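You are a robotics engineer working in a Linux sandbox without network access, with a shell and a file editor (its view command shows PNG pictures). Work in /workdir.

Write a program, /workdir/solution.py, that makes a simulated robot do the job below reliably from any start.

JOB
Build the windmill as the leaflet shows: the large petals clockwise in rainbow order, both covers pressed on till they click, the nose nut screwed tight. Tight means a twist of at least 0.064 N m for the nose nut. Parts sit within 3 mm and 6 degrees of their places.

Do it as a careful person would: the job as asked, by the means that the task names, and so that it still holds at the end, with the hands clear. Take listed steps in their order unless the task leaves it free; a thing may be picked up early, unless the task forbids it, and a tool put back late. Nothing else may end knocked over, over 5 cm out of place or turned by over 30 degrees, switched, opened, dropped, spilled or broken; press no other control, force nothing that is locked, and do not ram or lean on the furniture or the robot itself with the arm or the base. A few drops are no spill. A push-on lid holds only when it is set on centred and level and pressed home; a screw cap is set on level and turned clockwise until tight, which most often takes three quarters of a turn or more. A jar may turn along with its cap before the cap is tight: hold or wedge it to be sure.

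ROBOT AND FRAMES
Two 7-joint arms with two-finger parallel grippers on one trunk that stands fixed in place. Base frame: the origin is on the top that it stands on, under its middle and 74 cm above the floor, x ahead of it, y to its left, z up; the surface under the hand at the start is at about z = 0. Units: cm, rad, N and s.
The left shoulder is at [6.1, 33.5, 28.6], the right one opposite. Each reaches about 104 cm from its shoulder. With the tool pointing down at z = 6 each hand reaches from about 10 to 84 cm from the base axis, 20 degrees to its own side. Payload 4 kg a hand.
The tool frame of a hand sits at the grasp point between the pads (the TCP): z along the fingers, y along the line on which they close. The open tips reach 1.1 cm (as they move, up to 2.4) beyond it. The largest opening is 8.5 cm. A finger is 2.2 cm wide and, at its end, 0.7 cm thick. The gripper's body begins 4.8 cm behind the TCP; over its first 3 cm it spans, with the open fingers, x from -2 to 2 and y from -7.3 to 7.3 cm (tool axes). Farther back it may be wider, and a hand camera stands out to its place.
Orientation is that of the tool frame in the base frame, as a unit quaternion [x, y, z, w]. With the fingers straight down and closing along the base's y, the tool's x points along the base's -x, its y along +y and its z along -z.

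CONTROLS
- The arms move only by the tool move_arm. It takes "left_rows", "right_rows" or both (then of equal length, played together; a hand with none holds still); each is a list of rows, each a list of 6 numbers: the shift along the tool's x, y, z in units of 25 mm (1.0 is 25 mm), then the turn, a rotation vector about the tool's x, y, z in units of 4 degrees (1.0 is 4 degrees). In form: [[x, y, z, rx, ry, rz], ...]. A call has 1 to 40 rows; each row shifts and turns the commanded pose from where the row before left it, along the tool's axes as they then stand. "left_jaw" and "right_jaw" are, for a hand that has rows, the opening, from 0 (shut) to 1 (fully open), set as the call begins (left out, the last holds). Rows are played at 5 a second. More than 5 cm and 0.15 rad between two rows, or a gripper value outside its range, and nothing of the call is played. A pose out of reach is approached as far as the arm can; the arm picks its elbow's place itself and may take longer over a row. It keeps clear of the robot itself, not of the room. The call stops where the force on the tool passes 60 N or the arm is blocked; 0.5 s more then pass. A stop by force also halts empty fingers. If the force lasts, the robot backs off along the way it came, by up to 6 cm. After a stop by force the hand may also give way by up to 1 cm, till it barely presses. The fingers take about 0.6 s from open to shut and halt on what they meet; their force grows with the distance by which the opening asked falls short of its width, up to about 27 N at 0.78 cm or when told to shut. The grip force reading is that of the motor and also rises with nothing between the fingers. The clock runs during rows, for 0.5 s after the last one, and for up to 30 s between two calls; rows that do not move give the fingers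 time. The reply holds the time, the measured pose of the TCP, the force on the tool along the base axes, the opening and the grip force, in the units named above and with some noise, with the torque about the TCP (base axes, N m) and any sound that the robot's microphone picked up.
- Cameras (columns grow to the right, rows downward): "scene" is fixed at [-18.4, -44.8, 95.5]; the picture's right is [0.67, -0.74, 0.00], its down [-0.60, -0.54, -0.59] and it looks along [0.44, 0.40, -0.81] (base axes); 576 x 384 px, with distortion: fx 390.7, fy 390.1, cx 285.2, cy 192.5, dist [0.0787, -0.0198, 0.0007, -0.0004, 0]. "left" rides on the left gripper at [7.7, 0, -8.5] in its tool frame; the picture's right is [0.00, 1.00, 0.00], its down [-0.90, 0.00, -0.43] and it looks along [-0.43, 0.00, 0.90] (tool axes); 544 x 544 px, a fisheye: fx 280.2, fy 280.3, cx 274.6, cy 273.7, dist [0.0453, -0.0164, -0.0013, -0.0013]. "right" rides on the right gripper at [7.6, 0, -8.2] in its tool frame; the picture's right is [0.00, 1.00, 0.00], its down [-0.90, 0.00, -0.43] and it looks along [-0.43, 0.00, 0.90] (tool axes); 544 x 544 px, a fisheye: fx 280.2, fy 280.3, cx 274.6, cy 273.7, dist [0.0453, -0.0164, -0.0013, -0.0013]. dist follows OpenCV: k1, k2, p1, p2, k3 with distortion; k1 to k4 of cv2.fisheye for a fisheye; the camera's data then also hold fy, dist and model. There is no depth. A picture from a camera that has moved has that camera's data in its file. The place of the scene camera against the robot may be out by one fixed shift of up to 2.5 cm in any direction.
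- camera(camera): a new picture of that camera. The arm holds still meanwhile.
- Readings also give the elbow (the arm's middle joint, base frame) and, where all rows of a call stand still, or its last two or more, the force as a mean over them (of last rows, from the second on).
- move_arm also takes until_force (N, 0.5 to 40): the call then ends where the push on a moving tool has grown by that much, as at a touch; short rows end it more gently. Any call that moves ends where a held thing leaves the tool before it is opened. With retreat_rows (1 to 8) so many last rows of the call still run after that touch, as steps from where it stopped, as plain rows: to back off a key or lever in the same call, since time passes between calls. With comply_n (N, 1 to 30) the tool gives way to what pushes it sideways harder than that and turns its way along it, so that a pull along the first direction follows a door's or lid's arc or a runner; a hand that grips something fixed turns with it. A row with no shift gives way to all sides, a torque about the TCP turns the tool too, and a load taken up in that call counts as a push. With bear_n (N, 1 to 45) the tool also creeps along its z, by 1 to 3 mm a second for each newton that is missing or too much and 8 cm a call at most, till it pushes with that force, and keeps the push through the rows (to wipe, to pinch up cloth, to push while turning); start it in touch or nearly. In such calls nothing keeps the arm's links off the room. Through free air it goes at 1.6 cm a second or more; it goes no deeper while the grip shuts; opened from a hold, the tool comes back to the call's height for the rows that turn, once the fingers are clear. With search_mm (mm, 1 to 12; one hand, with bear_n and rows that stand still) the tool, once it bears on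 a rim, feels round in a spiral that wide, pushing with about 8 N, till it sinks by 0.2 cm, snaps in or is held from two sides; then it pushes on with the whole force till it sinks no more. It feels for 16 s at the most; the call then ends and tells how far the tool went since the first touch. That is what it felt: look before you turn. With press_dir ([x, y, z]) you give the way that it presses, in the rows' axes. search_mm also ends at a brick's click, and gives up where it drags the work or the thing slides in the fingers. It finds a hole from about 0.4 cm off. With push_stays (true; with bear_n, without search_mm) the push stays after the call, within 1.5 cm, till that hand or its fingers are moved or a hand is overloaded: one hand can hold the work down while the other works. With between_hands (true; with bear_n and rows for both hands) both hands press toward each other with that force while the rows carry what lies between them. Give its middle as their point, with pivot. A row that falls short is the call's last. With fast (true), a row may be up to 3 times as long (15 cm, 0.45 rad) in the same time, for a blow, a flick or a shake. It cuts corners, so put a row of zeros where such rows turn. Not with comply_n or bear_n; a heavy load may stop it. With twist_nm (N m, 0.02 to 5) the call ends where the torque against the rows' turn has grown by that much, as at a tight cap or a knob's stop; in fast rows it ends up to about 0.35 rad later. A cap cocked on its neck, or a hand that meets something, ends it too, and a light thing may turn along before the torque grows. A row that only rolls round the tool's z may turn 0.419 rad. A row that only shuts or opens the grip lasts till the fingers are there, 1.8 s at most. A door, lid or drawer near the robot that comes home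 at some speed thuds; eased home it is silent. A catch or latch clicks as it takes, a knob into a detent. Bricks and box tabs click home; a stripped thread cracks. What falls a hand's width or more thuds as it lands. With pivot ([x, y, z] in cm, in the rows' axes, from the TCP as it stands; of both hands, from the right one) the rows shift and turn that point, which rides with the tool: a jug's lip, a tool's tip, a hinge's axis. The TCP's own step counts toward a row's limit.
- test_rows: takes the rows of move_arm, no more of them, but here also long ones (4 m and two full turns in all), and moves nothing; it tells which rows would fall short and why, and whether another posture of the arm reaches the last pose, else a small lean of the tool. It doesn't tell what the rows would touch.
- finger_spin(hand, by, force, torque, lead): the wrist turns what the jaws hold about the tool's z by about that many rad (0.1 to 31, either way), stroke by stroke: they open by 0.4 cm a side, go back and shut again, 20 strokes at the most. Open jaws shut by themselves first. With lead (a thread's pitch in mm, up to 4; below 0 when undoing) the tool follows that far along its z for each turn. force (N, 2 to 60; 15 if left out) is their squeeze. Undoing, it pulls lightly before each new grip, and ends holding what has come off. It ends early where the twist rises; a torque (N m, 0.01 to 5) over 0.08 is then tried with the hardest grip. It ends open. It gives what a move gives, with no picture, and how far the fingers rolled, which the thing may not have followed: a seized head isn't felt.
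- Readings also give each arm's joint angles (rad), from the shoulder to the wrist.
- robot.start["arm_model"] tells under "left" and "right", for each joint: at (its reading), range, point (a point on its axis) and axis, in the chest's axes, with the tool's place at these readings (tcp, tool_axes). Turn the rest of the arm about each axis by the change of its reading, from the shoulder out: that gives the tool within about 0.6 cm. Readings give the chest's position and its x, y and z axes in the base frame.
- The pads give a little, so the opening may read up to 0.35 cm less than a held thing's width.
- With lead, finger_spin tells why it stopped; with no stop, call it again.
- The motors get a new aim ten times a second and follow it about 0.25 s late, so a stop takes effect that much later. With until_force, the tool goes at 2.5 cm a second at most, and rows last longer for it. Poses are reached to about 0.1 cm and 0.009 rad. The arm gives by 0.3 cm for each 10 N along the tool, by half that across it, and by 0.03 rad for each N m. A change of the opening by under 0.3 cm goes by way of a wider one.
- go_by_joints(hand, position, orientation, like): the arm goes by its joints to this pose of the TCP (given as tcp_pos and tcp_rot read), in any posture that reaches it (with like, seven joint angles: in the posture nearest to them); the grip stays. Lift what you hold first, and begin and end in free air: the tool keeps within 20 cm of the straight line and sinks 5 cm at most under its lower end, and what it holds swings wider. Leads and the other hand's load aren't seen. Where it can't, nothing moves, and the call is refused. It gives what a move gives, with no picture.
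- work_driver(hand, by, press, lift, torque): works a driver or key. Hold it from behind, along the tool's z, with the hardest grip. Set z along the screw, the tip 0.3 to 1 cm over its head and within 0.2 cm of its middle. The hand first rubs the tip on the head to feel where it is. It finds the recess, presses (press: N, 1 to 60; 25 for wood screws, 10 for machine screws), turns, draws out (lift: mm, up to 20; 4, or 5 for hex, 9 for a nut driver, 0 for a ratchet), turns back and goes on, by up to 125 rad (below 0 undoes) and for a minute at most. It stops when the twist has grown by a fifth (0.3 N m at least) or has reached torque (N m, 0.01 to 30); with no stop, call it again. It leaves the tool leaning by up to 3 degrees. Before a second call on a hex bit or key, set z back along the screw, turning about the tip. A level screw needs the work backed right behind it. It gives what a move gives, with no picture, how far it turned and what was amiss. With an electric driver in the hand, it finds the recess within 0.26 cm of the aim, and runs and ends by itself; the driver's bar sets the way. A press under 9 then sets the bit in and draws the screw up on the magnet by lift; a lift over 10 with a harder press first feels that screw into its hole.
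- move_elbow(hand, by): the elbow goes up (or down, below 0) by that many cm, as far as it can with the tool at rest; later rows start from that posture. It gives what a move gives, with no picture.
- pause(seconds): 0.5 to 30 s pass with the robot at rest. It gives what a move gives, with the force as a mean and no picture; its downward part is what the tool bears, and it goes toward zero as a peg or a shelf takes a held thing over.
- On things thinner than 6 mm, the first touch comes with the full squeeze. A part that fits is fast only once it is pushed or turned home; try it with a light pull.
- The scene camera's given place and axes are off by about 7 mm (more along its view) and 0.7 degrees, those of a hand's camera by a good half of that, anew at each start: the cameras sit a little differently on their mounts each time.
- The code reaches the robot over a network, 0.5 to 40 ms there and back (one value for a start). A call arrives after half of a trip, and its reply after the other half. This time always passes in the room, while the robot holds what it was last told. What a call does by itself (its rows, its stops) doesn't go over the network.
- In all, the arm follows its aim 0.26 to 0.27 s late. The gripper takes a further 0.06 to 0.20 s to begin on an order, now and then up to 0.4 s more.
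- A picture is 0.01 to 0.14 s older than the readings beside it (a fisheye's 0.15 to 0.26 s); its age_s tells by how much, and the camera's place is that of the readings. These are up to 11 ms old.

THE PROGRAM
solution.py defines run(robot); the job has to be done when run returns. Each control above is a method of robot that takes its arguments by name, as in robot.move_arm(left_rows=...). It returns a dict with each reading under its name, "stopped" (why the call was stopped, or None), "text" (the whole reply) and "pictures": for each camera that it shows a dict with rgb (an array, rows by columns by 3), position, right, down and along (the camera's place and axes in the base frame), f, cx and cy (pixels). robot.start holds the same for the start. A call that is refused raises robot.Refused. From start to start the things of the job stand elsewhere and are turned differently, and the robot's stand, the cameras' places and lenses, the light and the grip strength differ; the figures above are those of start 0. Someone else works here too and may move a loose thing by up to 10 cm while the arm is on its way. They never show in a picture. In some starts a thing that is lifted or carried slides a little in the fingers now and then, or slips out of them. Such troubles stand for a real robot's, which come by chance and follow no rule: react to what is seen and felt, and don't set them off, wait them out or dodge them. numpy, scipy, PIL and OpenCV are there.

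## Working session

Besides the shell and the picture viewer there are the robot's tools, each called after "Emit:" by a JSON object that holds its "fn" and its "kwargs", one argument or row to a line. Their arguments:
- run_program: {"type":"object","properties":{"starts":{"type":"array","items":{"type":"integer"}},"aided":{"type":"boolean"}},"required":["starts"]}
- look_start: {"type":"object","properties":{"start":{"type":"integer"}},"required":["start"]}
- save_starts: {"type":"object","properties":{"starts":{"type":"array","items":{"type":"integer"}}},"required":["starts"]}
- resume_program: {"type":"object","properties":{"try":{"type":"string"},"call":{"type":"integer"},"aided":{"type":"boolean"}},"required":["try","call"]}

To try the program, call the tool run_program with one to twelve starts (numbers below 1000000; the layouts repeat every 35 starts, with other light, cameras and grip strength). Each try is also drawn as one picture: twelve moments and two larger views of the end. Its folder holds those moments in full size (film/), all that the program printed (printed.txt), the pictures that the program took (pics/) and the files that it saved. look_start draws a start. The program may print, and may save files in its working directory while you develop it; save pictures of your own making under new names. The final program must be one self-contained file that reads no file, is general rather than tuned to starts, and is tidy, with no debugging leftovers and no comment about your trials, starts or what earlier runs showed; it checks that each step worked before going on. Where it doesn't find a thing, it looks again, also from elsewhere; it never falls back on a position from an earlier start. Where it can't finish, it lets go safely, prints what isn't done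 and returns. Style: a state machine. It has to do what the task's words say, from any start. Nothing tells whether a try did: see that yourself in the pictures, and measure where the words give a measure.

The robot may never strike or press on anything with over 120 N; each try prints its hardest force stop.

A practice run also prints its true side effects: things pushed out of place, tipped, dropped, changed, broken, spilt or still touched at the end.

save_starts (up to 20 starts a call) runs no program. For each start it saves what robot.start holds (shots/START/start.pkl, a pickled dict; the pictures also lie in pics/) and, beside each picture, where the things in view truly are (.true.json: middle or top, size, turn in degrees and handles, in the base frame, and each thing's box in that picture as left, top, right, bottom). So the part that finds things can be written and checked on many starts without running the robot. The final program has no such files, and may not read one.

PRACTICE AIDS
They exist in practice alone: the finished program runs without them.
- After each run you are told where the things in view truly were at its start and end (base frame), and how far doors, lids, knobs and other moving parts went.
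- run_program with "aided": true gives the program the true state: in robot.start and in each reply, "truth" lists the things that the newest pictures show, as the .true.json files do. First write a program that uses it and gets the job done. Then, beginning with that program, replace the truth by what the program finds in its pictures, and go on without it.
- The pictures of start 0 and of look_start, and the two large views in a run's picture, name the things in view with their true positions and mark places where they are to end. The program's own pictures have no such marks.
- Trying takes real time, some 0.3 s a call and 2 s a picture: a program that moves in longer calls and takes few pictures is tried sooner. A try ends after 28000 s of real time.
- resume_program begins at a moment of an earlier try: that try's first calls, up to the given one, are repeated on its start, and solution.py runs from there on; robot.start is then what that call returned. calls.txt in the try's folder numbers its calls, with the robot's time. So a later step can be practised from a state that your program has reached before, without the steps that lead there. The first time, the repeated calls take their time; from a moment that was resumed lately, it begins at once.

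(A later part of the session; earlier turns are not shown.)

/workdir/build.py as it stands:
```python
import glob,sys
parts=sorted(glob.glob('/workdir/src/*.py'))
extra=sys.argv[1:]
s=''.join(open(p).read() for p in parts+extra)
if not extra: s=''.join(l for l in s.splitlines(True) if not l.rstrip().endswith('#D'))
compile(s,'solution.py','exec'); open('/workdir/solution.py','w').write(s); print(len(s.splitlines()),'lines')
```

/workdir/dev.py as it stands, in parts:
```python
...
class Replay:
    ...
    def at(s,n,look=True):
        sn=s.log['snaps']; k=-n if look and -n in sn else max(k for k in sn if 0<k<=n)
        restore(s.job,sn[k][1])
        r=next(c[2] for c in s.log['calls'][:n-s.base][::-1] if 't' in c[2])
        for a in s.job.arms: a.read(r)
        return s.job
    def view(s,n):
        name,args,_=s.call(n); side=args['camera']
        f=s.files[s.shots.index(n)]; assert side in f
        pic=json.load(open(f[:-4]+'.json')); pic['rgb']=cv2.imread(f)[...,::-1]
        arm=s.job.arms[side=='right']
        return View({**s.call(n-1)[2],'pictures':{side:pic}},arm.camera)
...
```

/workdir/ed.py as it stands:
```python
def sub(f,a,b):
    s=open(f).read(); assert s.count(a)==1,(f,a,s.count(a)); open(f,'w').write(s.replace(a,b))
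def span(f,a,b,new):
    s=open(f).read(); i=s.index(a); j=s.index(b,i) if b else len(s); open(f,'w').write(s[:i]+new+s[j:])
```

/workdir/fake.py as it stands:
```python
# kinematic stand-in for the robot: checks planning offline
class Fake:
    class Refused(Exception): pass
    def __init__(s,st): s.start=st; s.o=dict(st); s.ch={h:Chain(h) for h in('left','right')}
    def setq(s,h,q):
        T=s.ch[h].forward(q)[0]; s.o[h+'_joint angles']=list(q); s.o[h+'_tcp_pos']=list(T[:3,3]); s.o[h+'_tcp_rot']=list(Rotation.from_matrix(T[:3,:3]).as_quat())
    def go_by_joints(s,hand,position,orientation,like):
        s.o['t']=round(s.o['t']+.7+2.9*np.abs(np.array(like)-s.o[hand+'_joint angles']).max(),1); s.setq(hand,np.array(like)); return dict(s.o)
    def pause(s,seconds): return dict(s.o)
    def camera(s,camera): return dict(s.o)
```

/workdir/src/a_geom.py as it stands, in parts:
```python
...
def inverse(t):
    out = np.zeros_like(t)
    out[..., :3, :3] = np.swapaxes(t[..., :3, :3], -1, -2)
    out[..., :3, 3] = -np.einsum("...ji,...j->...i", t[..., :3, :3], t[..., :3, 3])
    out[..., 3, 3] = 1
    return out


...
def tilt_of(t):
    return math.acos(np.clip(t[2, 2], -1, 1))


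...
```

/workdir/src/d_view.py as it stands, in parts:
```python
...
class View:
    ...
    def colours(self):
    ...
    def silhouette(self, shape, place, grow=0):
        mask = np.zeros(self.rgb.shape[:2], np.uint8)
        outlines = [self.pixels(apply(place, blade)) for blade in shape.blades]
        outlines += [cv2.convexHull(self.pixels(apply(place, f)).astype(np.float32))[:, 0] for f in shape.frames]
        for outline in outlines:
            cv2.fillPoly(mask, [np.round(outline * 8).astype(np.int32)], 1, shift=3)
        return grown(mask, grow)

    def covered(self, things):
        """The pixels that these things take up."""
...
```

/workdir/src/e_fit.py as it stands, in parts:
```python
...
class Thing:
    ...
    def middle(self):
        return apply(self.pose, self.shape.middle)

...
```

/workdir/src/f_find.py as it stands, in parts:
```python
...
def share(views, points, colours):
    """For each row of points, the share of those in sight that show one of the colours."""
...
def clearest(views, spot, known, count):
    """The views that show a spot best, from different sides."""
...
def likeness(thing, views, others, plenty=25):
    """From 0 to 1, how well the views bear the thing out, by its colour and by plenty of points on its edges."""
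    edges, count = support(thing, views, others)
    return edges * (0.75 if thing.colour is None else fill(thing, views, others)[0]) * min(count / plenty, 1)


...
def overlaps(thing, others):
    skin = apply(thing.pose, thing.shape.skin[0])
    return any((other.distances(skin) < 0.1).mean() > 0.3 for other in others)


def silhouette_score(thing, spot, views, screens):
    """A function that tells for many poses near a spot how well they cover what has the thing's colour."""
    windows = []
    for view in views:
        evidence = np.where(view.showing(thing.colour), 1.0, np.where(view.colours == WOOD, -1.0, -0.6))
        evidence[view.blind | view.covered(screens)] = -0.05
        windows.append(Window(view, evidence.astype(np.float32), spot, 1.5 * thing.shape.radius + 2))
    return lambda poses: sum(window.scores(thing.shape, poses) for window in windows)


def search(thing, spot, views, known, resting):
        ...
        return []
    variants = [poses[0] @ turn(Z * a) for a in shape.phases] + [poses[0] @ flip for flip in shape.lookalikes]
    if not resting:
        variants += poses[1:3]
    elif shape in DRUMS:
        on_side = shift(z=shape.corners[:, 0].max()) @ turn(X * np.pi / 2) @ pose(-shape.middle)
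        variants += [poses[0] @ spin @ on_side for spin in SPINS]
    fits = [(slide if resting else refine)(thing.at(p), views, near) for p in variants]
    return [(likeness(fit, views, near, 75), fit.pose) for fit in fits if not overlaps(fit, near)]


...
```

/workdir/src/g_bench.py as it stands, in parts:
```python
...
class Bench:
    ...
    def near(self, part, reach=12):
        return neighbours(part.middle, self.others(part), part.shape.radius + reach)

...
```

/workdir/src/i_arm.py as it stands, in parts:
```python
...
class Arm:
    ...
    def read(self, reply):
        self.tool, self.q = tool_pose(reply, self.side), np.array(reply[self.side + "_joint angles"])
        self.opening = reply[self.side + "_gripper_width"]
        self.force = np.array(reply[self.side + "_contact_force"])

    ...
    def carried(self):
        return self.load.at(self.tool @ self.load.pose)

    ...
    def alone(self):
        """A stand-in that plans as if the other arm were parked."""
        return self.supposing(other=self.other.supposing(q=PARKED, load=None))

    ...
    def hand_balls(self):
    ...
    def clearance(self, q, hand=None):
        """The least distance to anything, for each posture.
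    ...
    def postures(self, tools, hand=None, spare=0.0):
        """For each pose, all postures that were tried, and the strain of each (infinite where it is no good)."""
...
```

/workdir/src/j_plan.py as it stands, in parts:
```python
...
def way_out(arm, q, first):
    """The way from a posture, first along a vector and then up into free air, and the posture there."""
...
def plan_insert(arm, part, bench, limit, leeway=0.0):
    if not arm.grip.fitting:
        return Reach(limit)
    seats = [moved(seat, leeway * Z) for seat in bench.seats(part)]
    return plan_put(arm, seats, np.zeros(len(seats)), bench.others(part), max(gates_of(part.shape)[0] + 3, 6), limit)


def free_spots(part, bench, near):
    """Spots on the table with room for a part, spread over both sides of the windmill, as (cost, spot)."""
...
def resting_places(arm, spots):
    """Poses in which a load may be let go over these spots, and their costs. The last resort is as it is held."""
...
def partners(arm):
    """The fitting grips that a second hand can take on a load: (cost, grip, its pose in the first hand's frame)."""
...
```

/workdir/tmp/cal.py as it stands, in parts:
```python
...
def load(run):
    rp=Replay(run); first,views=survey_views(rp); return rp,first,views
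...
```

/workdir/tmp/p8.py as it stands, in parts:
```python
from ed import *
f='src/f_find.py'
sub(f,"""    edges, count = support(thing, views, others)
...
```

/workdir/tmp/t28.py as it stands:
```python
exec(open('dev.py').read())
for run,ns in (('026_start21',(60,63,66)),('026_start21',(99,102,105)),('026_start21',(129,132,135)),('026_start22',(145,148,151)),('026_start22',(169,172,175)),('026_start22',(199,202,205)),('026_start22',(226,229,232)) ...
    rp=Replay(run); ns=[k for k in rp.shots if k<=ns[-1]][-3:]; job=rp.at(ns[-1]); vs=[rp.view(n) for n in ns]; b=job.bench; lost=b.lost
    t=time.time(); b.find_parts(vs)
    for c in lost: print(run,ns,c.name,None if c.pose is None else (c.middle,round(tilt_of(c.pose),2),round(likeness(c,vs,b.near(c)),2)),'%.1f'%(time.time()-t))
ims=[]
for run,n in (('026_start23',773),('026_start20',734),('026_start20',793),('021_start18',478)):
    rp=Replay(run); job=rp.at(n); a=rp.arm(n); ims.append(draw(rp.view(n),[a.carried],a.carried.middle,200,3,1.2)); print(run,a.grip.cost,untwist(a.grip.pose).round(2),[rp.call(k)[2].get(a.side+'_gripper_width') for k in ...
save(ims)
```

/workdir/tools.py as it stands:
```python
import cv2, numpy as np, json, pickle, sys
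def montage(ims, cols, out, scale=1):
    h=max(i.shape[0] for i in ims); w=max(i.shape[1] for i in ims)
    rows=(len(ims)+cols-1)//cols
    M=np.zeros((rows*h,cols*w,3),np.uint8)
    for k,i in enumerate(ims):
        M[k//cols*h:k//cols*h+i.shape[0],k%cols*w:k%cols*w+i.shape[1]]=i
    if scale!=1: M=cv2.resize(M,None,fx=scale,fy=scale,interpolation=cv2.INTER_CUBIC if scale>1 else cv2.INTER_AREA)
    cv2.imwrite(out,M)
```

View /workdir/tmp/v.png

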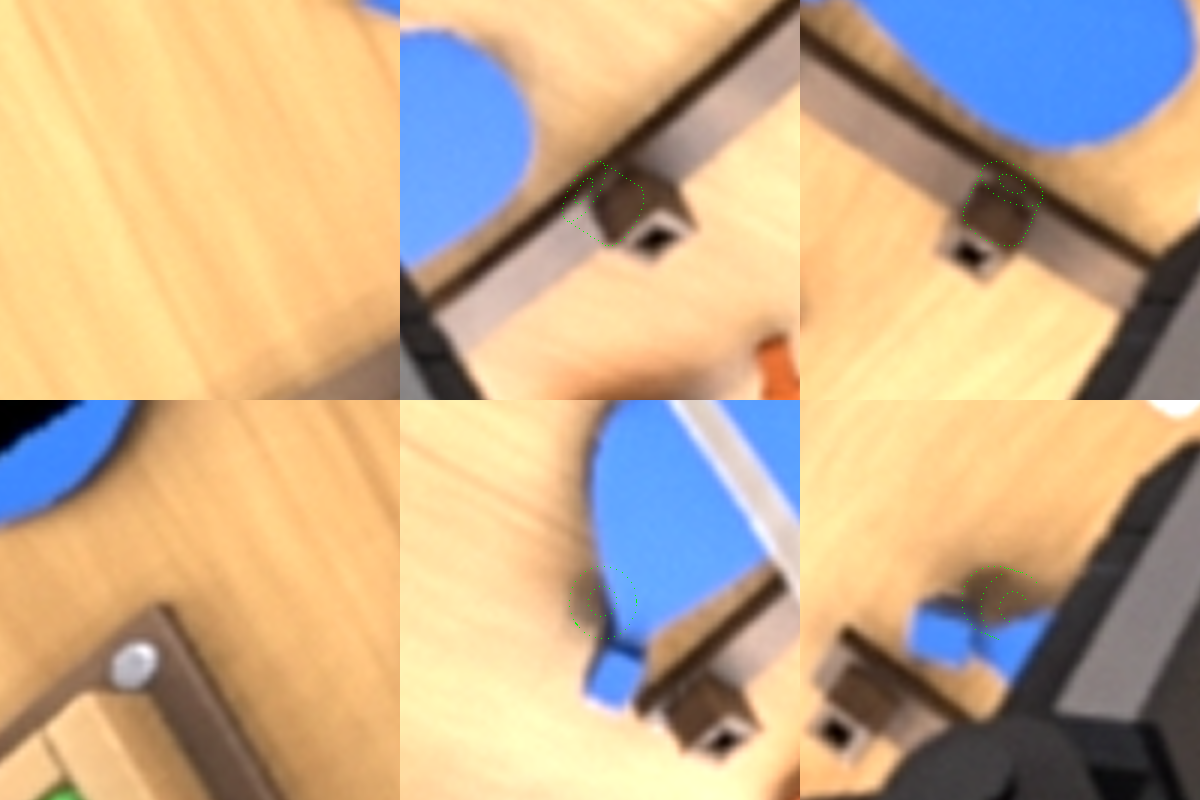

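```bash
cd /workdir && cat > tmp/t40.py <<'E'
exec(open('dev.py').read())
def shares(c,vs,others):
    px=np.concatenate([v.colours[v.silhouette(c.shape,c.pose,-1)&~v.blind&~v.covered(others)] for v in vs])
    return len(px),[round((px==k).mean(),2) for k in (BLACK,WHITE,BROWN,BLUE)]
for d in sorted(glob.glob('runs/02[017]*')+glob.glob('runs/026*')):
    try: rp=Replay(d[5:])
    except Exception: continue
    ks=[(k,s) for k,(st,s) in sorted(rp.log['snaps'].items()) if k>0 and st=='CHOOSE' and s['parts'][0] is not None and 0 not in s['built']]
    last=None
    for k,s in ks:
        if last is not None and np.allclose(last,s['parts'][0]): continue
        last=s['parts'][0]; job=rp.at(k,False); b=job.bench; c=b.parts[0]
        ns=[n for n in rp.shots if n<=k][-(10 if k<50 else 3):]; vs=clearest([rp.view(n) for n in ns],c.middle,[],3)
        if vs: print(d[5:],k,c.middle.round(1),'%.2f'%tilt_of(c.pose),'%.2f'%likeness(c,vs,b.near(c),75),shares(c,vs,[t for t in b.near(c) if t.colour!=BROWN]))
E
python3 tmp/t40.py 2>&1 | sed 's/np.float64//g'
```

```text
020_start11 34 [26.7  1.3  0.7] 0.00 0.56 (638, [(0.44), (0.0), (0.33), (0.0)])
020_start12 34 [ 25.9 -15.4   0.7] 0.00 0.61 (676, [(0.45), (0.0), (0.33), (0.0)])
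020_start14 34 [ 23.1 -12.2   0.7] 0.00 0.58 (658, [(0.52), (0.0), (0.25), (0.0)])
020_start16 36 [37.4  9.4  0.7] 0.00 0.69 (1062, [(0.55), (0.0), (0.29), (0.0)])
020_start3 34 [28.  50.   0.7] 0.00 0.70 (438, [(0.51), (0.0), (0.32), (0.0)])
021_start17 34 [ 51.2 -29.5   0.7] 0.00 0.56 (421, [(0.34), (0.0), (0.41), (0.0)])
021_start18 34 [26.5 23.1  0.7] 0.00 0.67 (958, [(0.63), (0.0), (0.22), (0.0)])
021_start19 35 [33.5 -2.3  0.7] 0.00 0.72 (963, [(0.59), (0.0), (0.31), (0.0)])
021_start19 59 [41.4  2.4  0.7] 0.00 0.60 (822, [(0.45), (0.0), (0.38), (0.0)])
021_start2 34 [30.  23.   0.7] 0.00 0.71 (398, [(0.46), (0.0), (0.44), (0.0)])
021_start3 34 [28.  50.   0.7] 0.00 0.74 (436, [(0.51), (0.0), (0.32), (0.0)])
026_start20 34 [27.7 33.9  0.7] 0.00 0.68 (514, [(0.44), (0.03), (0.35), (0.0)])
026_start20 67 [35.2 42.1  0.7] 0.00 0.66 (797, [(0.44), (0.0), (0.37), (0.0)])
026_start21 35 [35.2  6.4  0.7] 0.00 0.71 (996, [(0.51), (0.0), (0.32), (0.0)])
026_start21 66 [ 31.6 -23.5   1.3] 1.57 0.46 (235, [(0.49), (0.01), (0.49), (0.0)])
026_start21 78 [31.1 12.8  0.9] 1.25 0.54 (138, [(0.37), (0.0), (0.62), (0.0)])
026_start21 105 [ 32.  -24.3   1.1] 0.86 0.45 (172, [(0.5), (0.01), (0.47), (0.0)])
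026_start21 117 [30.8 13.4  0.7] 0.00 0.49 (137, [(0.32), (0.0), (0.58), (0.0)])
026_start21 135 [ 31.5 -23.7   1.3] 0.63 0.47 (201, [(0.47), (0.0), (0.51), (0.0)])
026_start21 147 [30.9 13.   0.7] 0.00 0.53 (140, [(0.31), (0.0), (0.61), (0.0)])
026_start22 34 [11.4 -1.2  0.7] 0.00 0.44 (481, [(0.3), (0.0), (0.38), (0.0)])
026_start22 151 [ 29.3 -28.8   0.7] 0.18 0.52 (764, [(0.46), (0.0), (0.44), (0.0)])
026_start22 175 [ 29.4 -28.8   0.7] 0.25 0.45 (845, [(0.46), (0.0), (0.41), (0.0)])
026_start22 205 [ 29.3 -28.8   0.8] 0.49 0.40 (846, [(0.45), (0.0), (0.43), (0.0)])
026_start22 232 [ 29.3 -28.7   0.9] 0.31 0.45 (833, [(0.47), (0.0), (0.41), (0.0)])
026_start22 257 [ 29.3 -28.7   0.7] 0.23 0.50 (829, [(0.48), (0.0), (0.4), (0.0)])
026_start22 289 [ 29.3 -28.9   0.8] 0.35 0.42 (842, [(0.48), (0.0), (0.4), (0.0)])
026_start23 34 [43.6 48.5  0.7] 0.00 0.58 (382, [(0.23), (0.0), (0.57), (0.0)])
026_start24 35 [31.3  8.5  0.7] 0.00 0.61 (961, [(0.47), (0.0), (0.34), (0.0)])
026_start24 63 [19.4 10.6  0.7] 0.00 0.58 (862, [(0.47), (0.0), (0.31), (0.0)])
027_start1 34 [29.2  5.3  0.7] 0.00 0.62 (685, [(0.44), (0.0), (0.4), (0.0)])
027_start1 67 [ 33.3 -25.    1.7] 1.12 0.47 (229, [(0.0), (0.0), (0.84), (0.0)])
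027_start1 79 [26.7 12.6  0.9] 1.57 0.68 (174, [(0.25), (0.01), (0.73), (0.0)])
027_start1 91 [ 26.4 -19.4   0.9] 1.08 0.45 (95, [(0.04), (0.0), (0.71), (0.0)])
027_start1 103 [27.  13.1  0.9] 1.57 0.76 (197, [(0.41), (0.0), (0.58), (0.0)])
027_start1 150 [27.  13.1  0.9] 1.57 0.58 (333, [(0.34), (0.0), (0.57), (0.0)])
027_start1 198 [27.  12.7  0.9] 1.57 0.59 (236, [(0.4), (0.0), (0.59), (0.0)])
027_start19 35 [33.5 -2.3  0.7] 0.00 0.72 (953, [(0.59), (0.0), (0.31), (0.0)])
027_start21 35 [35.2  6.4  0.7] 0.00 0.70 (997, [(0.52), (0.0), (0.31), (0.0)])
027_start22 34 [11.4 -1.1  0.7] 0.00 0.45 (483, [(0.25), (0.0), (0.42), (0.0)])
027_start22 142 [ 27.9 -19.5   0.9] 1.57 0.50 (760, [(0.42), (0.05), (0.38), (0.0)])
027_start23 34 [43.6 48.4  0.7] 0.00 0.57 (384, [(0.26), (0.0), (0.54), (0.0)])
027_start23 55 [40.7 42.9  0.7] 0.00 0.50 (879, [(0.31), (0.0), (0.43), (0.0)])
027_start23 139 [43.3 28.7  0.7] 0.00 0.58 (1292, [(0.38), (0.0), (0.41), (0.0)])
```

```bash
cd /workdir && PYTHONPATH=. python3 - <<'E'
from ed import *
sub('src/f_find.py','def silhouette_score(','''def is_shadow(thing, views):
    """Shadows and dark wood pass for black, but for their tint."""
    return thing.colour == BLACK and share(views, thing.cloud, BLACK) < 0.08


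def silhouette_score(''')
sub('src/f_find.py','''    return [(likeness(fit, views, near, 75), fit.pose) for fit in fits if not overlaps(fit, near)]''','''    return [(likeness(fit, views, near, 75), fit.pose) for fit in fits
            if not overlaps(fit, near) and not is_shadow(fit, views)]''')
E
sed -i 's/,shares(c,vs,\[t for t in b.near(c) if t.colour!=BROWN\]))/,"%.2f"%share(vs,c.cloud,BLACK))/' tmp/t40.py; python3 tmp/t40.py 2>&1 | awk '{print $1,$2,$NF}' | paste - - - - ; cat tmp/harness_base.py > harness.py; python3 build.py harness.py
```

```text
020_start11 34 0.29	020_start12 34 0.27	020_start14 34 0.35	020_start16 36 0.31
020_start3 34 0.30	021_start17 34 0.24	021_start18 34 0.33	021_start19 35 0.32
021_start19 59 0.31	021_start2 34 0.22	021_start3 34 0.30	026_start20 34 0.25
026_start20 67 0.25	026_start21 35 0.31	026_start21 66 0.42	026_start21 78 0.12
026_start21 105 0.39	026_start21 117 0.13	026_start21 135 0.37	026_start21 147 0.15
026_start22 34 0.20	026_start22 151 0.25	026_start22 175 0.27	026_start22 205 0.29
026_start22 232 0.26	026_start22 257 0.28	026_start22 289 0.28	026_start23 34 0.13
026_start24 35 0.23	026_start24 63 0.30	027_start1 34 0.29	027_start1 67 0.00
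027_start1 79 0.18	027_start1 91 0.07	027_start1 103 0.18	027_start1 150 0.23
027_start1 198 0.23	027_start19 35 0.32	027_start21 35 0.31	027_start22 34 0.18
027_start22 142 0.24	027_start23 34 0.13	027_start23 55 0.19	027_start23 139 0.26
2744 lines
```

```bash
cd /workdir && sed -i 's|share(vs,c.cloud,BLACK)|share(vs,(c.cloud+c.middle)/2,BLACK)|' tmp/t40.py; python3 tmp/t40.py 2>&1 | awk '{print $1,$2,$NF}' | paste - - - -
```

```text
020_start11 34 0.73	020_start12 34 0.78	020_start14 34 0.80	020_start16 36 0.72
020_start3 34 0.80	021_start17 34 0.67	021_start18 34 0.86	021_start19 35 0.88
021_start19 59 0.72	021_start2 34 0.86	021_start3 34 0.83	026_start20 34 0.75
026_start20 67 0.58	026_start21 35 0.68	026_start21 66 0.60	026_start21 78 0.45
026_start21 105 0.62	026_start21 117 0.51	026_start21 135 0.49	026_start21 147 0.44
026_start22 34 0.62	026_start22 151 0.85	026_start22 175 0.87	026_start22 205 0.92
026_start22 232 0.95	026_start22 257 0.89	026_start22 289 0.95	026_start23 34 0.65
026_start24 35 0.62	026_start24 63 0.66	027_start1 34 0.79	027_start1 67 0.00
027_start1 79 0.34	027_start1 91 0.17	027_start1 103 0.79	027_start1 150 0.71
027_start1 198 0.59	027_start19 35 0.86	027_start21 35 0.68	027_start22 34 0.51
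027_start22 142 0.79	027_start23 34 0.67	027_start23 55 0.51	027_start23 139 0.50
```

```bash
cd /workdir && PYTHONPATH=. python3 - <<'E'
from ed import *
sub('src/f_find.py','share(views, thing.cloud, BLACK) < 0.08','share(views, (thing.cloud + thing.middle) / 2, BLACK) < 0.25')
E
python3 tmp/t28.py | head -12; cp tmp/harness_base.py harness.py; python3 build.py harness.py
```

```text
026_start21 [60, 63, 66] collar (array([31.11 , 12.328,  0.9  ]), 1.57, np.float64(0.7)) 8.2
026_start21 [99, 102, 105] collar (array([30.942, 12.384,  0.9  ]), 1.57, np.float64(0.63)) 8.4
026_start21 [129, 132, 135] collar (array([30.957, 12.392,  0.9  ]), 1.57, np.float64(0.65)) 8.5
026_start22 [145, 148, 151] collar (array([ 29.376, -28.779,   0.9  ]), 1.57, np.float64(0.58)) 16.7
026_start22 [145, 148, 151] small petal 3 None 16.7
026_start22 [169, 172, 175] collar (array([ 29.352, -28.804,   0.9  ]), 1.57, np.float64(0.5)) 14.5
026_start22 [169, 172, 175] small petal 3 None 14.5
026_start22 [199, 202, 205] collar (array([ 29.286, -28.709,   0.9  ]), 1.57, np.float64(0.54)) 12.9
026_start22 [199, 202, 205] small petal 3 None 12.9
026_start22 [226, 229, 232] collar (array([ 29.305, -28.725,   0.9  ]), 1.57, np.float64(0.53)) 9.0
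026_start22 [226, 229, 232] small petal 3 None 9.0
026_start24 [57, 60, 63] collar (array([19.419, 10.595,  0.7  ]), 0.0, np.float64(0.58)) 2.9
2744 lines
```

Emit:
{"fn": "run_program", "kwargs": {
  "starts": [35,36,39,40,42]
}}

```text
start 35: the program ran to its end; ended at 435 s after 232 calls; force stops 0; side effects: mill petal large is still touched; picture: runs/031_start35/film.png
truly, at the start (base frame, cm): axle collar middle [25.2, 1.9, 0.7], turned 125.0 degrees; large hub middle [19.7, 33.6, 2.0], turned 82.0 degrees; large petal middle [41.2, 7.5, 1.2], turned -169.0 degrees; large petal middle [8.4, -14.9, 1.2], turned 14.0 degrees; large petal middle [41.9, -26.6, 2.9], turned -90.0 degrees; large petal middle [36.2, 29.1, 1.2], turned -125.0 degrees; large petal middle [30.4, -18.0, 2.3], turned -74.0 degrees; large petal middle [17.4, 5.1, 1.2], turned 80.0 degrees; small hub middle [16.1, -41.2, 2.0], turned -1.0 degrees; small petal middle [41.6, -13.5, 1.4], turned 106.0 degrees; small petal middle [59.1, -31.5, 1.4], turned 138.0 degrees; small petal middle [53.9, -16.2, 1.4], turned -124.0 degrees; large hub cover middle [32.6, 48.1, 0.8], turned 79.0 degrees; small hub cover middle [29.9, -36.7, 0.8], turned -118.0 degrees; nose nut middle [14.3, 20.1, 0.9], turned 147.0 degrees; leaflet middle [63.5, 28.2, 13.3], turned -94.0 degrees
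truly, at the end (base frame, cm): large hub middle [34.0, -3.0, 6.0], turned 88.0 degrees; large petal middle [33.7, -10.8, 6.2], turned -92.0 degrees; large petal middle [8.4, -14.8, 18.0], turned 14.0 degrees; large petal middle [41.9, -26.6, 2.9], turned -90.0 degrees; large petal middle [36.2, 29.1, 1.2], turned -125.0 degrees; large petal middle [44.0, -42.0, 1.2], turned 0.0 degrees; large petal middle [17.4, 5.1, 1.2], turned 80.0 degrees; small hub middle [16.1, -41.2, 2.0], turned -1.0 degrees; small petal middle [28.9, -48.0, 1.4], turned -30.0 degrees; small petal middle [59.1, -31.5, 1.4], turned 138.0 degrees; small petal middle [53.9, -16.2, 1.4], turned -124.0 degrees; large hub cover middle [32.6, 48.1, 0.8], turned 79.0 degrees; small hub cover middle [29.9, -36.7, 0.8], turned -118.0 degrees; nose nut middle [14.3, 20.1, 0.9], turned 147.0 degrees; windmill stick middle [47.1, -3.0, 8.0], turned -90.0 degrees
orange petal: there is no place to lay it down
orange petal: there is no place to lay it down
orange petal: there is no place to lay it down
orange petal: there is no place to lay it down

start 36: the program ran to its end; ended at 1949 s after 997 calls; force stops 0; side effects: none; picture: runs/031_start36/film.png
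truly, at the start (base frame, cm): axle collar middle [29.2, 5.3, 0.7], turned 5.0 degrees; large hub middle [24.6, 36.9, 2.0], turned -83.0 degrees; large petal middle [44.8, 2.8, 1.2], turned 9.0 degrees; large petal middle [25.7, -40.7, 1.2], turned 161.0 degrees; large petal middle [9.9, -12.2, 1.2], turned 110.0 degrees; large petal middle [45.6, 28.9, 1.2], turned -171.0 degrees; large petal middle [29.8, -18.9, 1.2], turned 18.0 degrees; large petal middle [12.5, 12.7, 1.2], turned -80.0 degrees; small hub middle [32.4, -55.6, 2.0], turned -167.0 degrees; small petal middle [60.6, -27.4, 1.4], turned 51.0 degrees; small petal middle [49.1, -19.1, 2.0], turned -87.0 degrees; small petal middle [25.5, -5.5, 1.4], turned -74.0 degrees; large hub cover middle [38.6, 46.0, 0.8], turned -54.0 degrees; small hub cover middle [57.3, -43.1, 0.8], turned 119.0 degrees; nose nut middle [47.0, -33.9, 0.9], turned -33.0 degrees; leaflet middle [63.9, 20.8, 13.3], turned -89.0 degrees
truly, at the end (base frame, cm): large hub middle [34.0, -8.0, 6.0], turned -43.0 degrees; large petal middle [32.2, -15.6, 6.4], turned -103.0 degrees; large petal middle [26.5, -10.2, 6.4], turned -163.0 degrees; large petal middle [28.3, -2.6, 6.4], turned 137.0 degrees; large petal middle [35.8, -0.4, 6.4], turned 77.0 degrees; large petal middle [41.5, -5.7, 6.4], turned 17.0 degrees; large petal middle [39.7, -13.3, 6.4], turned -43.0 degrees; small hub middle [34.0, -8.0, 11.1], turned -86.0 degrees; small petal middle [38.0, -5.3, 11.1], turned 34.0 degrees; small petal middle [34.4, -12.8, 11.1], turned -86.0 degrees; small petal middle [29.7, -5.9, 11.1], turned 154.0 degrees; large hub cover middle [34.0, -8.0, 8.3], turned -146.0 degrees; small hub cover middle [34.0, -8.0, 13.4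], turned 171.0 degrees; nose nut middle [34.0, -8.0, 15.2], turned 5.0 degrees
small petal 1: it has slipped out of the fingers
small petal 1: it has slipped out of the fingers
small petal 3: it has slipped out of the fingers
The windmill is built.

start 39: the program ran to its end; ended at 1675 s after 793 calls; force stops 0; side effects: none; picture: runs/031_start39/film.png
truly, at the start (base frame, cm): axle collar middle [30.2, 24.2, 0.7], turned 127.0 degrees; large hub middle [10.6, 48.5, 2.0], turned 8.0 degrees; large petal middle [42.7, 27.8, 1.2], turned -88.0 degrees; large petal middle [19.3, 24.8, 1.2], turned -35.0 degrees; large petal middle [41.9, -6.6, 2.9], turned -90.0 degrees; large petal middle [31.1, 46.4, 1.2], turned -159.0 degrees; large petal middle [29.5, -11.5, 1.2], turned 84.0 degrees; large petal middle [20.3, 12.4, 1.2], turned -173.0 degrees; small hub middle [13.1, -10.0, 2.0], turned -24.0 degrees; small petal middle [44.3, -22.1, 1.4], turned -116.0 degrees; small petal middle [59.3, 0.5, 1.4], turned -5.0 degrees; small petal middle [52.7, 8.1, 1.4], turned -87.0 degrees; large hub cover middle [26.0, 58.5, 0.8], turned 8.0 degrees; small hub cover middle [33.6, -29.1, 0.8], turned -157.0 degrees; nose nut middle [37.3, -19.4, 0.9], turned -151.0 degrees; leaflet middle [60.3, 49.8, 13.3], turned -89.0 degrees
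truly, at the end (base frame, cm): large hub middle [34.0, 17.0, 6.0], turned 6.0 degrees; large petal middle [38.5, 10.6, 6.4], turned -54.0 degrees; large petal middle [30.7, 9.9, 6.4], turned -114.0 degrees; large petal middle [26.2, 16.2, 6.4], turned -174.0 degrees; large petal middle [29.4, 23.3, 6.4], turned 126.0 degrees; large petal middle [37.2, 24.1, 6.4], turned 66.0 degrees; large petal middle [41.8, 17.7, 6.4], turned 6.0 degrees; small hub middle [34.0, 17.0, 11.1], turned 28.0 degrees; small petal middle [38.2, 19.3, 11.1], turned 28.0 degrees; small petal middle [29.9, 19.5, 11.1], turned 148.0 degrees; small petal middle [33.8, 12.2, 11.1], turned -92.0 degrees; large hub cover middle [34.0, 17.0, 8.3], turned -68.0 degrees; small hub cover middle [34.0, 17.0, 13.4], turned -173.0 degrees; nose nut middle [34.0, 17.0, 15.2], turned -120.0 degrees
blue petal: the fingers did not close on it as they should
The windmill is built.

start 40: the program ran to its end; ended at 1763 s after 875 calls; force stops 0; side effects: none; picture: runs/031_start40/film.png
truly, at the start (base frame, cm): axle collar middle [39.4, -12.7, 0.7], turned -81.0 degrees; large hub middle [32.7, 39.9, 2.0], turned 33.0 degrees; large petal middle [33.6, 20.6, 2.9], turned 90.0 degrees; large petal middle [6.3, -18.0, 1.2], turned -71.0 degrees; large petal middle [55.2, -41.6, 1.2], turned 74.0 degrees; large petal middle [44.9, 20.7, 1.2], turned 96.0 degrees; large petal middle [20.0, -1.5, 1.2], turned 51.0 degrees; large petal middle [22.1, 22.1, 1.2], turned -116.0 degrees; small hub middle [32.5, -32.0, 2.0], turned -39.0 degrees; small petal middle [19.9, -19.1, 1.4], turned -139.0 degrees; small petal middle [37.6, -22.2, 0.9], turned -52.0 degrees; small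 petal middle [44.9, 5.3, 1.4], turned 176.0 degrees; large hub cover middle [45.8, 36.4, 0.8], turned 92.0 degrees; small hub cover middle [17.3, -49.2, 0.8], turned -134.0 degrees; nose nut middle [39.6, 6.0, 0.9], turned 68.0 degrees; leaflet middle [63.8, 23.6, 13.3], turned -94.0 degrees
truly, at the end (base frame, cm): large petal middle [29.5, 3.4, 6.4], turned 126.0 degrees; large petal middle [37.3, 4.0, 6.4], turned 66.0 degrees; large petal middle [41.8, -2.4, 6.4], turned 6.0 degrees; large petal middle [38.5, -9.4, 6.4], turned -54.0 degrees; large petal middle [30.7, -10.1, 6.4], turned -114.0 degrees; large petal middle [26.2, -3.7, 6.4], turned -174.0 degrees; small petal middle [38.2, -5.3, 11.1], turned -29.0 degrees; small petal middle [33.8, 1.8, 11.1], turned 91.0 degrees; small petal middle [29.9, -5.5, 11.1], turned -149.0 degrees; large hub cover middle [34.0, -3.0, 8.3], turned 37.0 degrees; small hub cover middle [34.0, -3.0, 13.4], turned -105.0 degrees; nose nut middle [34.0, -3.0, 15.2], turned 11.0 degrees
nose nut: the left arm has no free way
The windmill is built.

start 42: the program ran to its end; ended at 1688 s after 842 calls; force stops 0; side effects: none; picture: runs/031_start42/film.png
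truly, at the start (base frame, cm): axle collar middle [10.2, 0.8, 0.7], turned -120.0 degrees; large hub middle [38.9, 33.2, 2.0], turned -77.0 degrees; large petal middle [28.2, 34.8, 1.2], turned -90.0 degrees; large petal middle [17.2, -21.4, 1.2], turned 162.0 degrees; large petal middle [21.4, 7.6, 1.2], turned 69.0 degrees; large petal middle [40.5, 18.7, 1.6], turned 88.0 degrees; large petal middle [33.4, -14.6, 1.8], turned -101.0 degrees; large petal middle [2.1, 14.6, 1.2], turned -142.0 degrees; small hub middle [30.8, -50.0, 2.0], turned 7.0 degrees; small petal middle [43.6, -39.2, 1.4], turned 82.0 degrees; small petal middle [20.3, -10.2, 1.4], turned -34.0 degrees; small petal middle [55.9, -8.9, 1.4], turned -35.0 degrees; large hub cover middle [18.3, 41.7, 0.8], turned 76.0 degrees; small hub cover middle [28.5, -34.3, 0.8], turned 27.0 degrees; nose nut middle [43.2, -31.6, 0.9], turned 120.0 degrees; windmill stick middle [42.1, 2.0, 8.0], turned -90.0 degrees
truly, at the end (base frame, cm): large hub middle [29.0, 2.0, 6.0], turned -134.0 degrees; large petal middle [23.4, -3.5, 6.4], turned -134.0 degrees; large petal middle [21.4, 4.1, 6.4], turned 166.0 degrees; large petal middle [26.9, 9.6, 6.4], turned 106.0 degrees; large petal middle [34.5, 7.6, 6.4], turned 46.0 degrees; large petal middle [36.5, 0.0, 6.4], turned -14.0 degrees; large petal middle [31.0, -5.5, 6.4], turned -74.0 degrees; small hub middle [29.0, 2.0, 11.1], turned 104.0 degrees; small petal middle [25.5, -1.3, 11.1], turned -136.0 degrees; small petal middle [27.8, 6.7, 11.1], turned 104.0 degrees; small petal middle [33.6, 0.7, 11.1], turned -16.0 degrees; large hub cover middle [29.0, 2.0, 8.3], turned 128.0 degrees; small hub cover middle [29.0, 2.0, 13.4], turned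 115.0 degrees
small petal 2: it has met something above the table
large hub: it has slipped out of the fingers
The windmill is built.
```

```bash
cd /workdir && python3 summ.py 031 | grep -v "refused\|thread \[-\?0\.[1-9]" | cut -c1-170 | head -150; tail -32 runs/031_start35/notes.txt | cut -c1-200
```

```text
== 031_start35
218 TROUBLE there is no place to lay it down <orange petal left>
222 TROUBLE there is no place to lay it down 
226 TROUBLE there is no place to lay it down 
230 TROUBLE there is no place to lay it down 
230 stop 
230 real 532 cpu 104 MB 317 
== 031_start36
120 TROUBLE it has slipped out of the fingers <small petal 1 clearing left>
123 ! go_by_joints ['stopped (left hand): the held thing left the tool; the commanded pose is now the measured one'] 
130 find_hold 2 0.32 [ 0.2 0. -1.34 -0.01 -0.88 -0.02] 
130 find_hold 2 0.33 [ 0.47 0.01 -1.32 0.01 -0.9 -0.01] 
130 find_hold 2 0.27 [ 0.25 0.01 -1.25 0.01 -0.74 -0.01] 
139 found small petal 1 [25.731 -9.479 1.429] 1.42 
317 seated? orange petal 0.35 139 [-0.03 0.11 -0.11] [0.02 0.05 0.01] <orange petal right>
595 ! go_by_joints ['heard: thud', 'stopped (right hand): the held thing left the tool; the commanded pose is now the measured one'] <small petal 1 right>
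595 TROUBLE it has slipped out of the fingers 
603 find_hold 2 0.08 [ 1.34 0.01 -0.84 0.02 0.81 -0. ] 
603 find_hold 2 0.10 [ 1.25 -0.03 -0.96 -0.03 0.89 -0.01] 
603 find_hold 2 0.08 [ 1.18 -0. -1.22 -0. 0.71 0. ] 
613 found small petal 1 [50.161 2.375 1.175] 2.58 
640 find_hold 2 0.34 [-0.25 -0.04 0.75 0.02 0.03 0.01] <small petal 1 right>
655 find_hold 2 0.62 [ 0.09 -0.05 0.52 0.03 -0.01 -0.04] 
775 ! go_by_joints ['heard: thud', 'stopped (right hand): the held thing left the tool; the commanded pose is now the measured one'] 
775 TROUBLE it has slipped out of the fingers 
776 ! go_by_joints ['stopped (right hand): the held thing left the tool; the commanded pose is now the measured one'] 
785 found small petal 3 [ 49.91 -15.678 1.601] 1.58 
899 find_hold 2 0.63 [-0.1 0.07 0.16 0.05 0.01 0. ] <small cover right>
954 thread [0. 0.] STOP5 [ 0.1 -0.13 0.98 0. 0.01 0. ] 
960 thread [0. 0.] STOP9 [-0.02 -0.05 0.39 0. -0. 0. ] 
993 real 1952 cpu 310 MB 370 
== 031_start39
325 TROUBLE the fingers did not close on it as they should <blue petal left>
339 found blue petal [ 29.502 -11.489 1.131] 0.67 
365 find_hold 2 0.70 [ 0.19 0.01 0.04 -0. -0.19 0.02] <blue petal left>
758 find_hold 2 0.70 [ 0.14 0.02 -0.19 -0. 0.02 -0. ] <nose nut left>
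764 thread [0. 0.] STOP8 [-0. 0.02 0.57 0.01 0. 0. ] 
792 real 1707 cpu 299 MB 372 
== 031_start40
148 TROUBLE the left arm has no free way <nose nut clearing right>
468 press 10 11.22 [-0.9 0.1 0.7] <large cover right>
471 press 18 11.19 [-0.9 -0.3 1.8] 
476 press 18 10.41 [-0.6 -0.4 3.1] snap 
518 PLAN small petal 1  right cost 39.7 w 1.56 dir [0. 0.74 0.67] [ 38. -22. 1.] <small petal 1 right>
541 rest False [-0.08 0.02 0.1 -0. 0. 0.01] 
554 found small petal 1 [ 38.441 -33.271 1.427] 1.41 
582 find_hold 2 0.65 [ 0.16 -0.03 -0.04 0.01 -0.04 0.03] <small petal 1 left>
715 find_hold 2 0.57 [ 0.35 0.02 0.28 0. -0.03 -0. ] <small petal 3 right>
840 thread [0. 0.] STOP9 [ 0.01 -0.14 0.44 0. -0. 0. ] 
875 real 1855 cpu 286 MB 388 
== 031_start42
150 find_hold 2 0.20 [-0.02 0.01 0.02 -0. -0. -0. ] <small petal 2 clearing right>
156 TROUBLE it has met something above the table 
166 find_hold 2 0.62 [-1.35 -0. 1.39 -0.01 0.02 0.04] 
191 ! move_arm ['stopped in row 5 (right hand): the held thing left the tool; the commanded pose is now the measured one'] <large hub right>
191 TROUBLE it has slipped out of the fingers 
202 found large hub [38.904 33.482 2.025] 0.0 
432 hub 0.41 -0.003 1.32 1.43 <purple petal right>
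442 hub 0.39 -0.006 1.39 1.47 
491 press 10 11.02 [ 0.5 -0.7 -0.4] <large cover right>
493 press 18 10.64 [1.1 0. 1.6] snap 
534 PLAN small petal 1  left cost 21.9 w 1.2 dir [0. 0.99 0.1 ] [56. -9. 1.] <small petal 1 left>
561 PLAN small petal 1  right cost 17.3 w 0.2 dir [-0.54 0.74 -0.41] [ 56. -10. 1.] <small petal 1 right>
571 confirm 0.34 311 0.72 [ 0.02 0.02 -0.03 -0.01 -0.01 0.01] 
590 find_hold 2 0.58 [ 0.17 -0.01 0.19 0.01 0.09 -0.01] 
704 find_hold 2 0.57 [ 0.15 -0.05 -0.19 0.02 -0.05 0.02] 
810 thread [0. 0.] STOP9 [ 0.07 -0.03 0.44 -0. -0. 0. ] 
841 real 1761 cpu 293 MB 408 
[187 367] INSERT
[191 377] hold [0.86 0.01 0.01] False 0.86 1.22
[194 383] hold hidden True
[194 383] hub 0.8 0.0 0.55 1.05
[196 387] gate 1.71 [0. 0.] None [-0.01 -0.05 1.33 0. 0. 0. ]
[196 387] LOWER
[197 390] down [ 0.03 -0.08 -0.05 0. 0. 0. ] [-0.3 -0.7 0.8] 
[201 394] hub 0.76 -0.023 1.53 1.99
[201 394] seated? red petal 0.90 82 [ 0. -0.09 -0.1 ] [-0.02 0.08 -0.01]
[201 394] PLAN orange petal  left cost 9.0 w 1.56 dir [-0. -0.59 0.81] [ 8. -15. 1.]
[211 414] confirm 0.92 488 0.90 [ 0. 0. -0.06 0. -0.01 -0. ]
[214 419] shut 1.62 of 1.56
[218 423] hold [0.88 0.02 0.02] False 0.91 1.62
[218 423] HAND_OVER
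[218 423] LAY_DOWN
[218 423] TROUBLE there is no place to lay it down
[218 423] RECOVER
[222 427] hold [0.89 0. 0. ] False 0.92 1.62
[222 427] HAND_OVER
[222 427] LAY_DOWN
[222 427] TROUBLE there is no place to lay it down
[222 427] RECOVER
[226 431] hold [0.89 0. 0. ] False 0.91 1.62
[226 431] LAY_DOWN
[226 431] TROUBLE there is no place to lay it down
[226 431] RECOVER
[230 435] hold [0.87 0. 0. ] False 0.91 1.62
[230 435] LAY_DOWN
[230 435] TROUBLE there is no place to lay it down
[230 435] RECOVER
[230 435] stop
[230 435] real 532 cpu 104 MB 317
```

View /workdir/runs/031_start35/film.png

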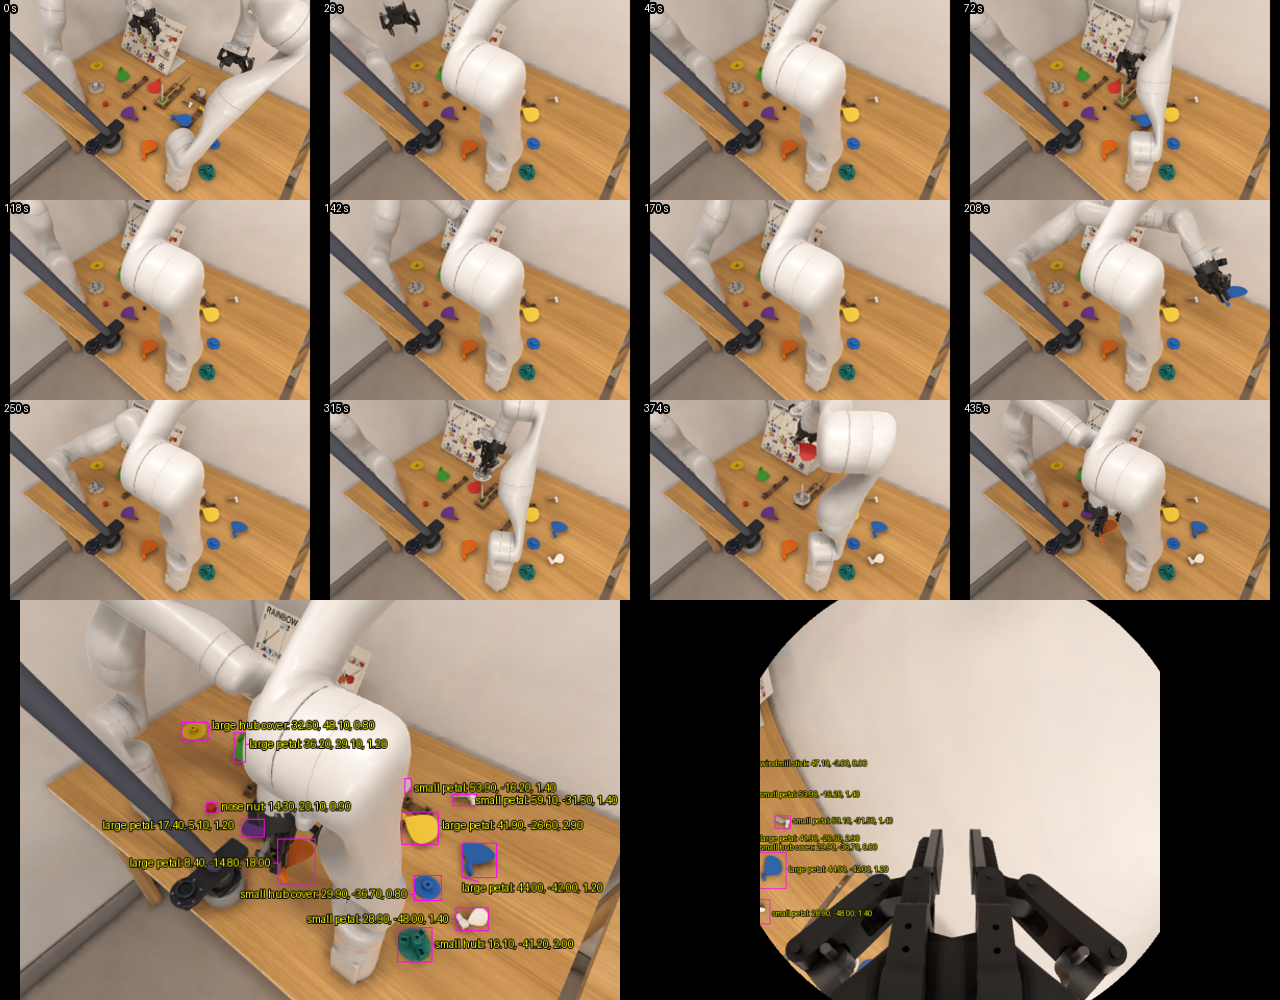

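```bash
cd /workdir && cat src/h_chain.py | sed -n 85,152p; cat > tmp/t41.py <<'E'
exec(open('dev.py').read())
rp=Replay('031_start35'); job=rp.at(218); a=job.arm; b=job.bench; p=job.part
print(a.side,a.q,a.other.q,a.opening,a.grip,a.load.pose)
print(plan_insert(a.alone,p,b,np.inf,.25).cost,len(partners(a)))
tools=np.array(b.seats(p))@inverse(a.load.pose); q,st=a.alone.postures(tools); print(st.min())
seats,costs=resting_places(a,list(free_spots(p,b,a.carried.middle))); print(len(seats),costs.min())
tools=np.array(seats)@inverse(a.load.pose); q,st=a.alone.postures(tools); print(np.isfinite(st.min(1)).sum())
k=st.min(1).argmin(); qq=q[k,st[k].argmin()]; print(way_out(a.alone,qq,6*Z)[0] is not None, a.hand_balls()[-8:], a.alone.clearance(a.q,a.hand_balls()))
E
python3 tmp/t41.py
```

```text
            error = np.r_[(target - tool)[:3, 3] / 30, turn_vector(target @ inverse(tool))]
            trail.append(trail[-1] + jacobian.T @ np.linalg.solve(jacobian @ jacobian.T + 1e-4 * np.eye(6), error))
        return np.array(trail)

    def balls(self, q, on_hand):
        """Centres and radii of balls that cover the arm, with the given ones (in the tool frame) at the end."""
        tool, elbow, wrist, _ = self.forward(q)
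        arm = [self.shoulder + (elbow - self.shoulder) * k for k in (0.3, 0.48, 0.65, 0.83, 1)]
        arm += [elbow + (wrist - elbow) * k for k in (0.2, 0.4, 0.6, 0.8, 1)]
        hand = on_hand[:, :3] @ np.swapaxes(tool[..., :3, :3], -1, -2) + tool[..., None, :3, 3]
        return np.concatenate([np.stack(arm, -2), hand], -2), np.r_[ARM_RADII, on_hand[:, 3]]


def between(start, goal, step, angle):
    """Evenly spaced poses on the straight way from one pose to another, the goal included."""
    spin = turn_vector(inverse(start) @ goal)
    way = goal[:3, 3] - start[:3, 3]
    n = max(1, math.ceil(max(length(way) / step, length(spin) / angle)))
    return [moved(start @ turn(spin * k / n), way * k / n) for k in range(1, n + 1)]


def to_box(points, low, high):
    return length(np.maximum(np.maximum(low - points, points - high), 0))


def to_post(points, foot, top):
    return to_box(points, np.r_[foot[:2], 0], np.r_[foot[:2], top])


class Room:
    """What the arms keep away from. The walls are known by their distance from the cradle."""

    LEFT_WALL, FAR_WALL = 64.5, 43.0

    def __init__(self):
        self.axle = None
        self.leaflet = None
        self.rotor_top = 0.0

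    def to_walls(self, points):
        if self.axle is None:
            return np.minimum(41 - points[..., 1], 68 - points[..., 0])
        return np.minimum(self.axle[1] + self.LEFT_WALL - points[..., 1], self.axle[0] + self.FAR_WALL - points[..., 0])

    def to_leaflet(self, points):
        if self.leaflet is not None:
            return LEAFLET.distances(apply(inverse(self.leaflet), points))
        if self.axle is None:
            return to_box(points, (47, -99, 0), (99, 99, 27))
        return to_box(points, self.axle + [18, 3, 0], self.axle + [45, 58, 27])

    def to_mast(self, points):
        """The mast counts as a wall from its place backward, so that no arm reaches round behind it."""
        foot = np.minimum(to_post(points, np.zeros(2), 1) - 5.2, to_box(points, (-12, -3.5, 0), (7.2, 3.5, 10)))
        return np.minimum(foot, to_box(points, (-99, 0, 0), (-2, 0, 120)) - 2.5)

    def to_table_edge(self, points):
        return np.minimum(points - self.axle - TABLE_LOW, self.axle + TABLE_HIGH - points)[..., :2].min(-1)

    def to_windmill(self, points):
        if self.axle is None:
            return points[..., 2] - 17
        aside = length(points[..., :2] - self.axle[:2])
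        rotor = np.hypot(np.maximum(aside - 13.5, 0), np.maximum(points[..., 2] - self.rotor_top, 0))
        return np.minimum(to_post(points, self.axle, 16) - 1.3, rotor)

    def to_furniture(self, points):
        return np.minimum(np.minimum(self.to_walls(points), self.to_leaflet(points)), self.to_mast(points))
left [ 1.466  0.571 -0.005  1.723 -0.276  0.827  0.045] [ 0.033 -0.298  0.009  0.997  0.028  1.204  1.192] 1.62 Grip(pose=array([[-0.   , -1.   ,  0.   , -0.   ],
       [-0.809,  0.   ,  0.588, -1.084],
       [-0.588,  0.   , -0.809,  3.448],
       [ 0.   ,  0.   ,  0.   ,  1.   ]]), width=1.56, cost=np.float64(4.038352137918), fitting=np.True_) [[-0.    -0.808 -0.589  1.131]
 [-1.     0.     0.    -0.   ]
 [-0.     0.589 -0.808  3.4  ]
 [ 0.     0.     0.     1.   ]]
4.102662304957612 0
1.3795231715833784
192 4.453231031855573
0
False [[ 0.943 -3.767  2.627  1.842]
 [ 0.729 -0.569  2.193  1.868]
 [ 1.226 -0.959  3.398  1.945]
 [ 0.657  0.468  2.187  0.68 ]
 [ 1.365  0.516  3.782  1.671]
 [ 3.254 -8.213  2.297  1.235]
 [ 3.546 -6.292  2.262  1.42 ]
 [ 3.064 -4.183  2.341  1.3  ]] 1.2032329974638893
```

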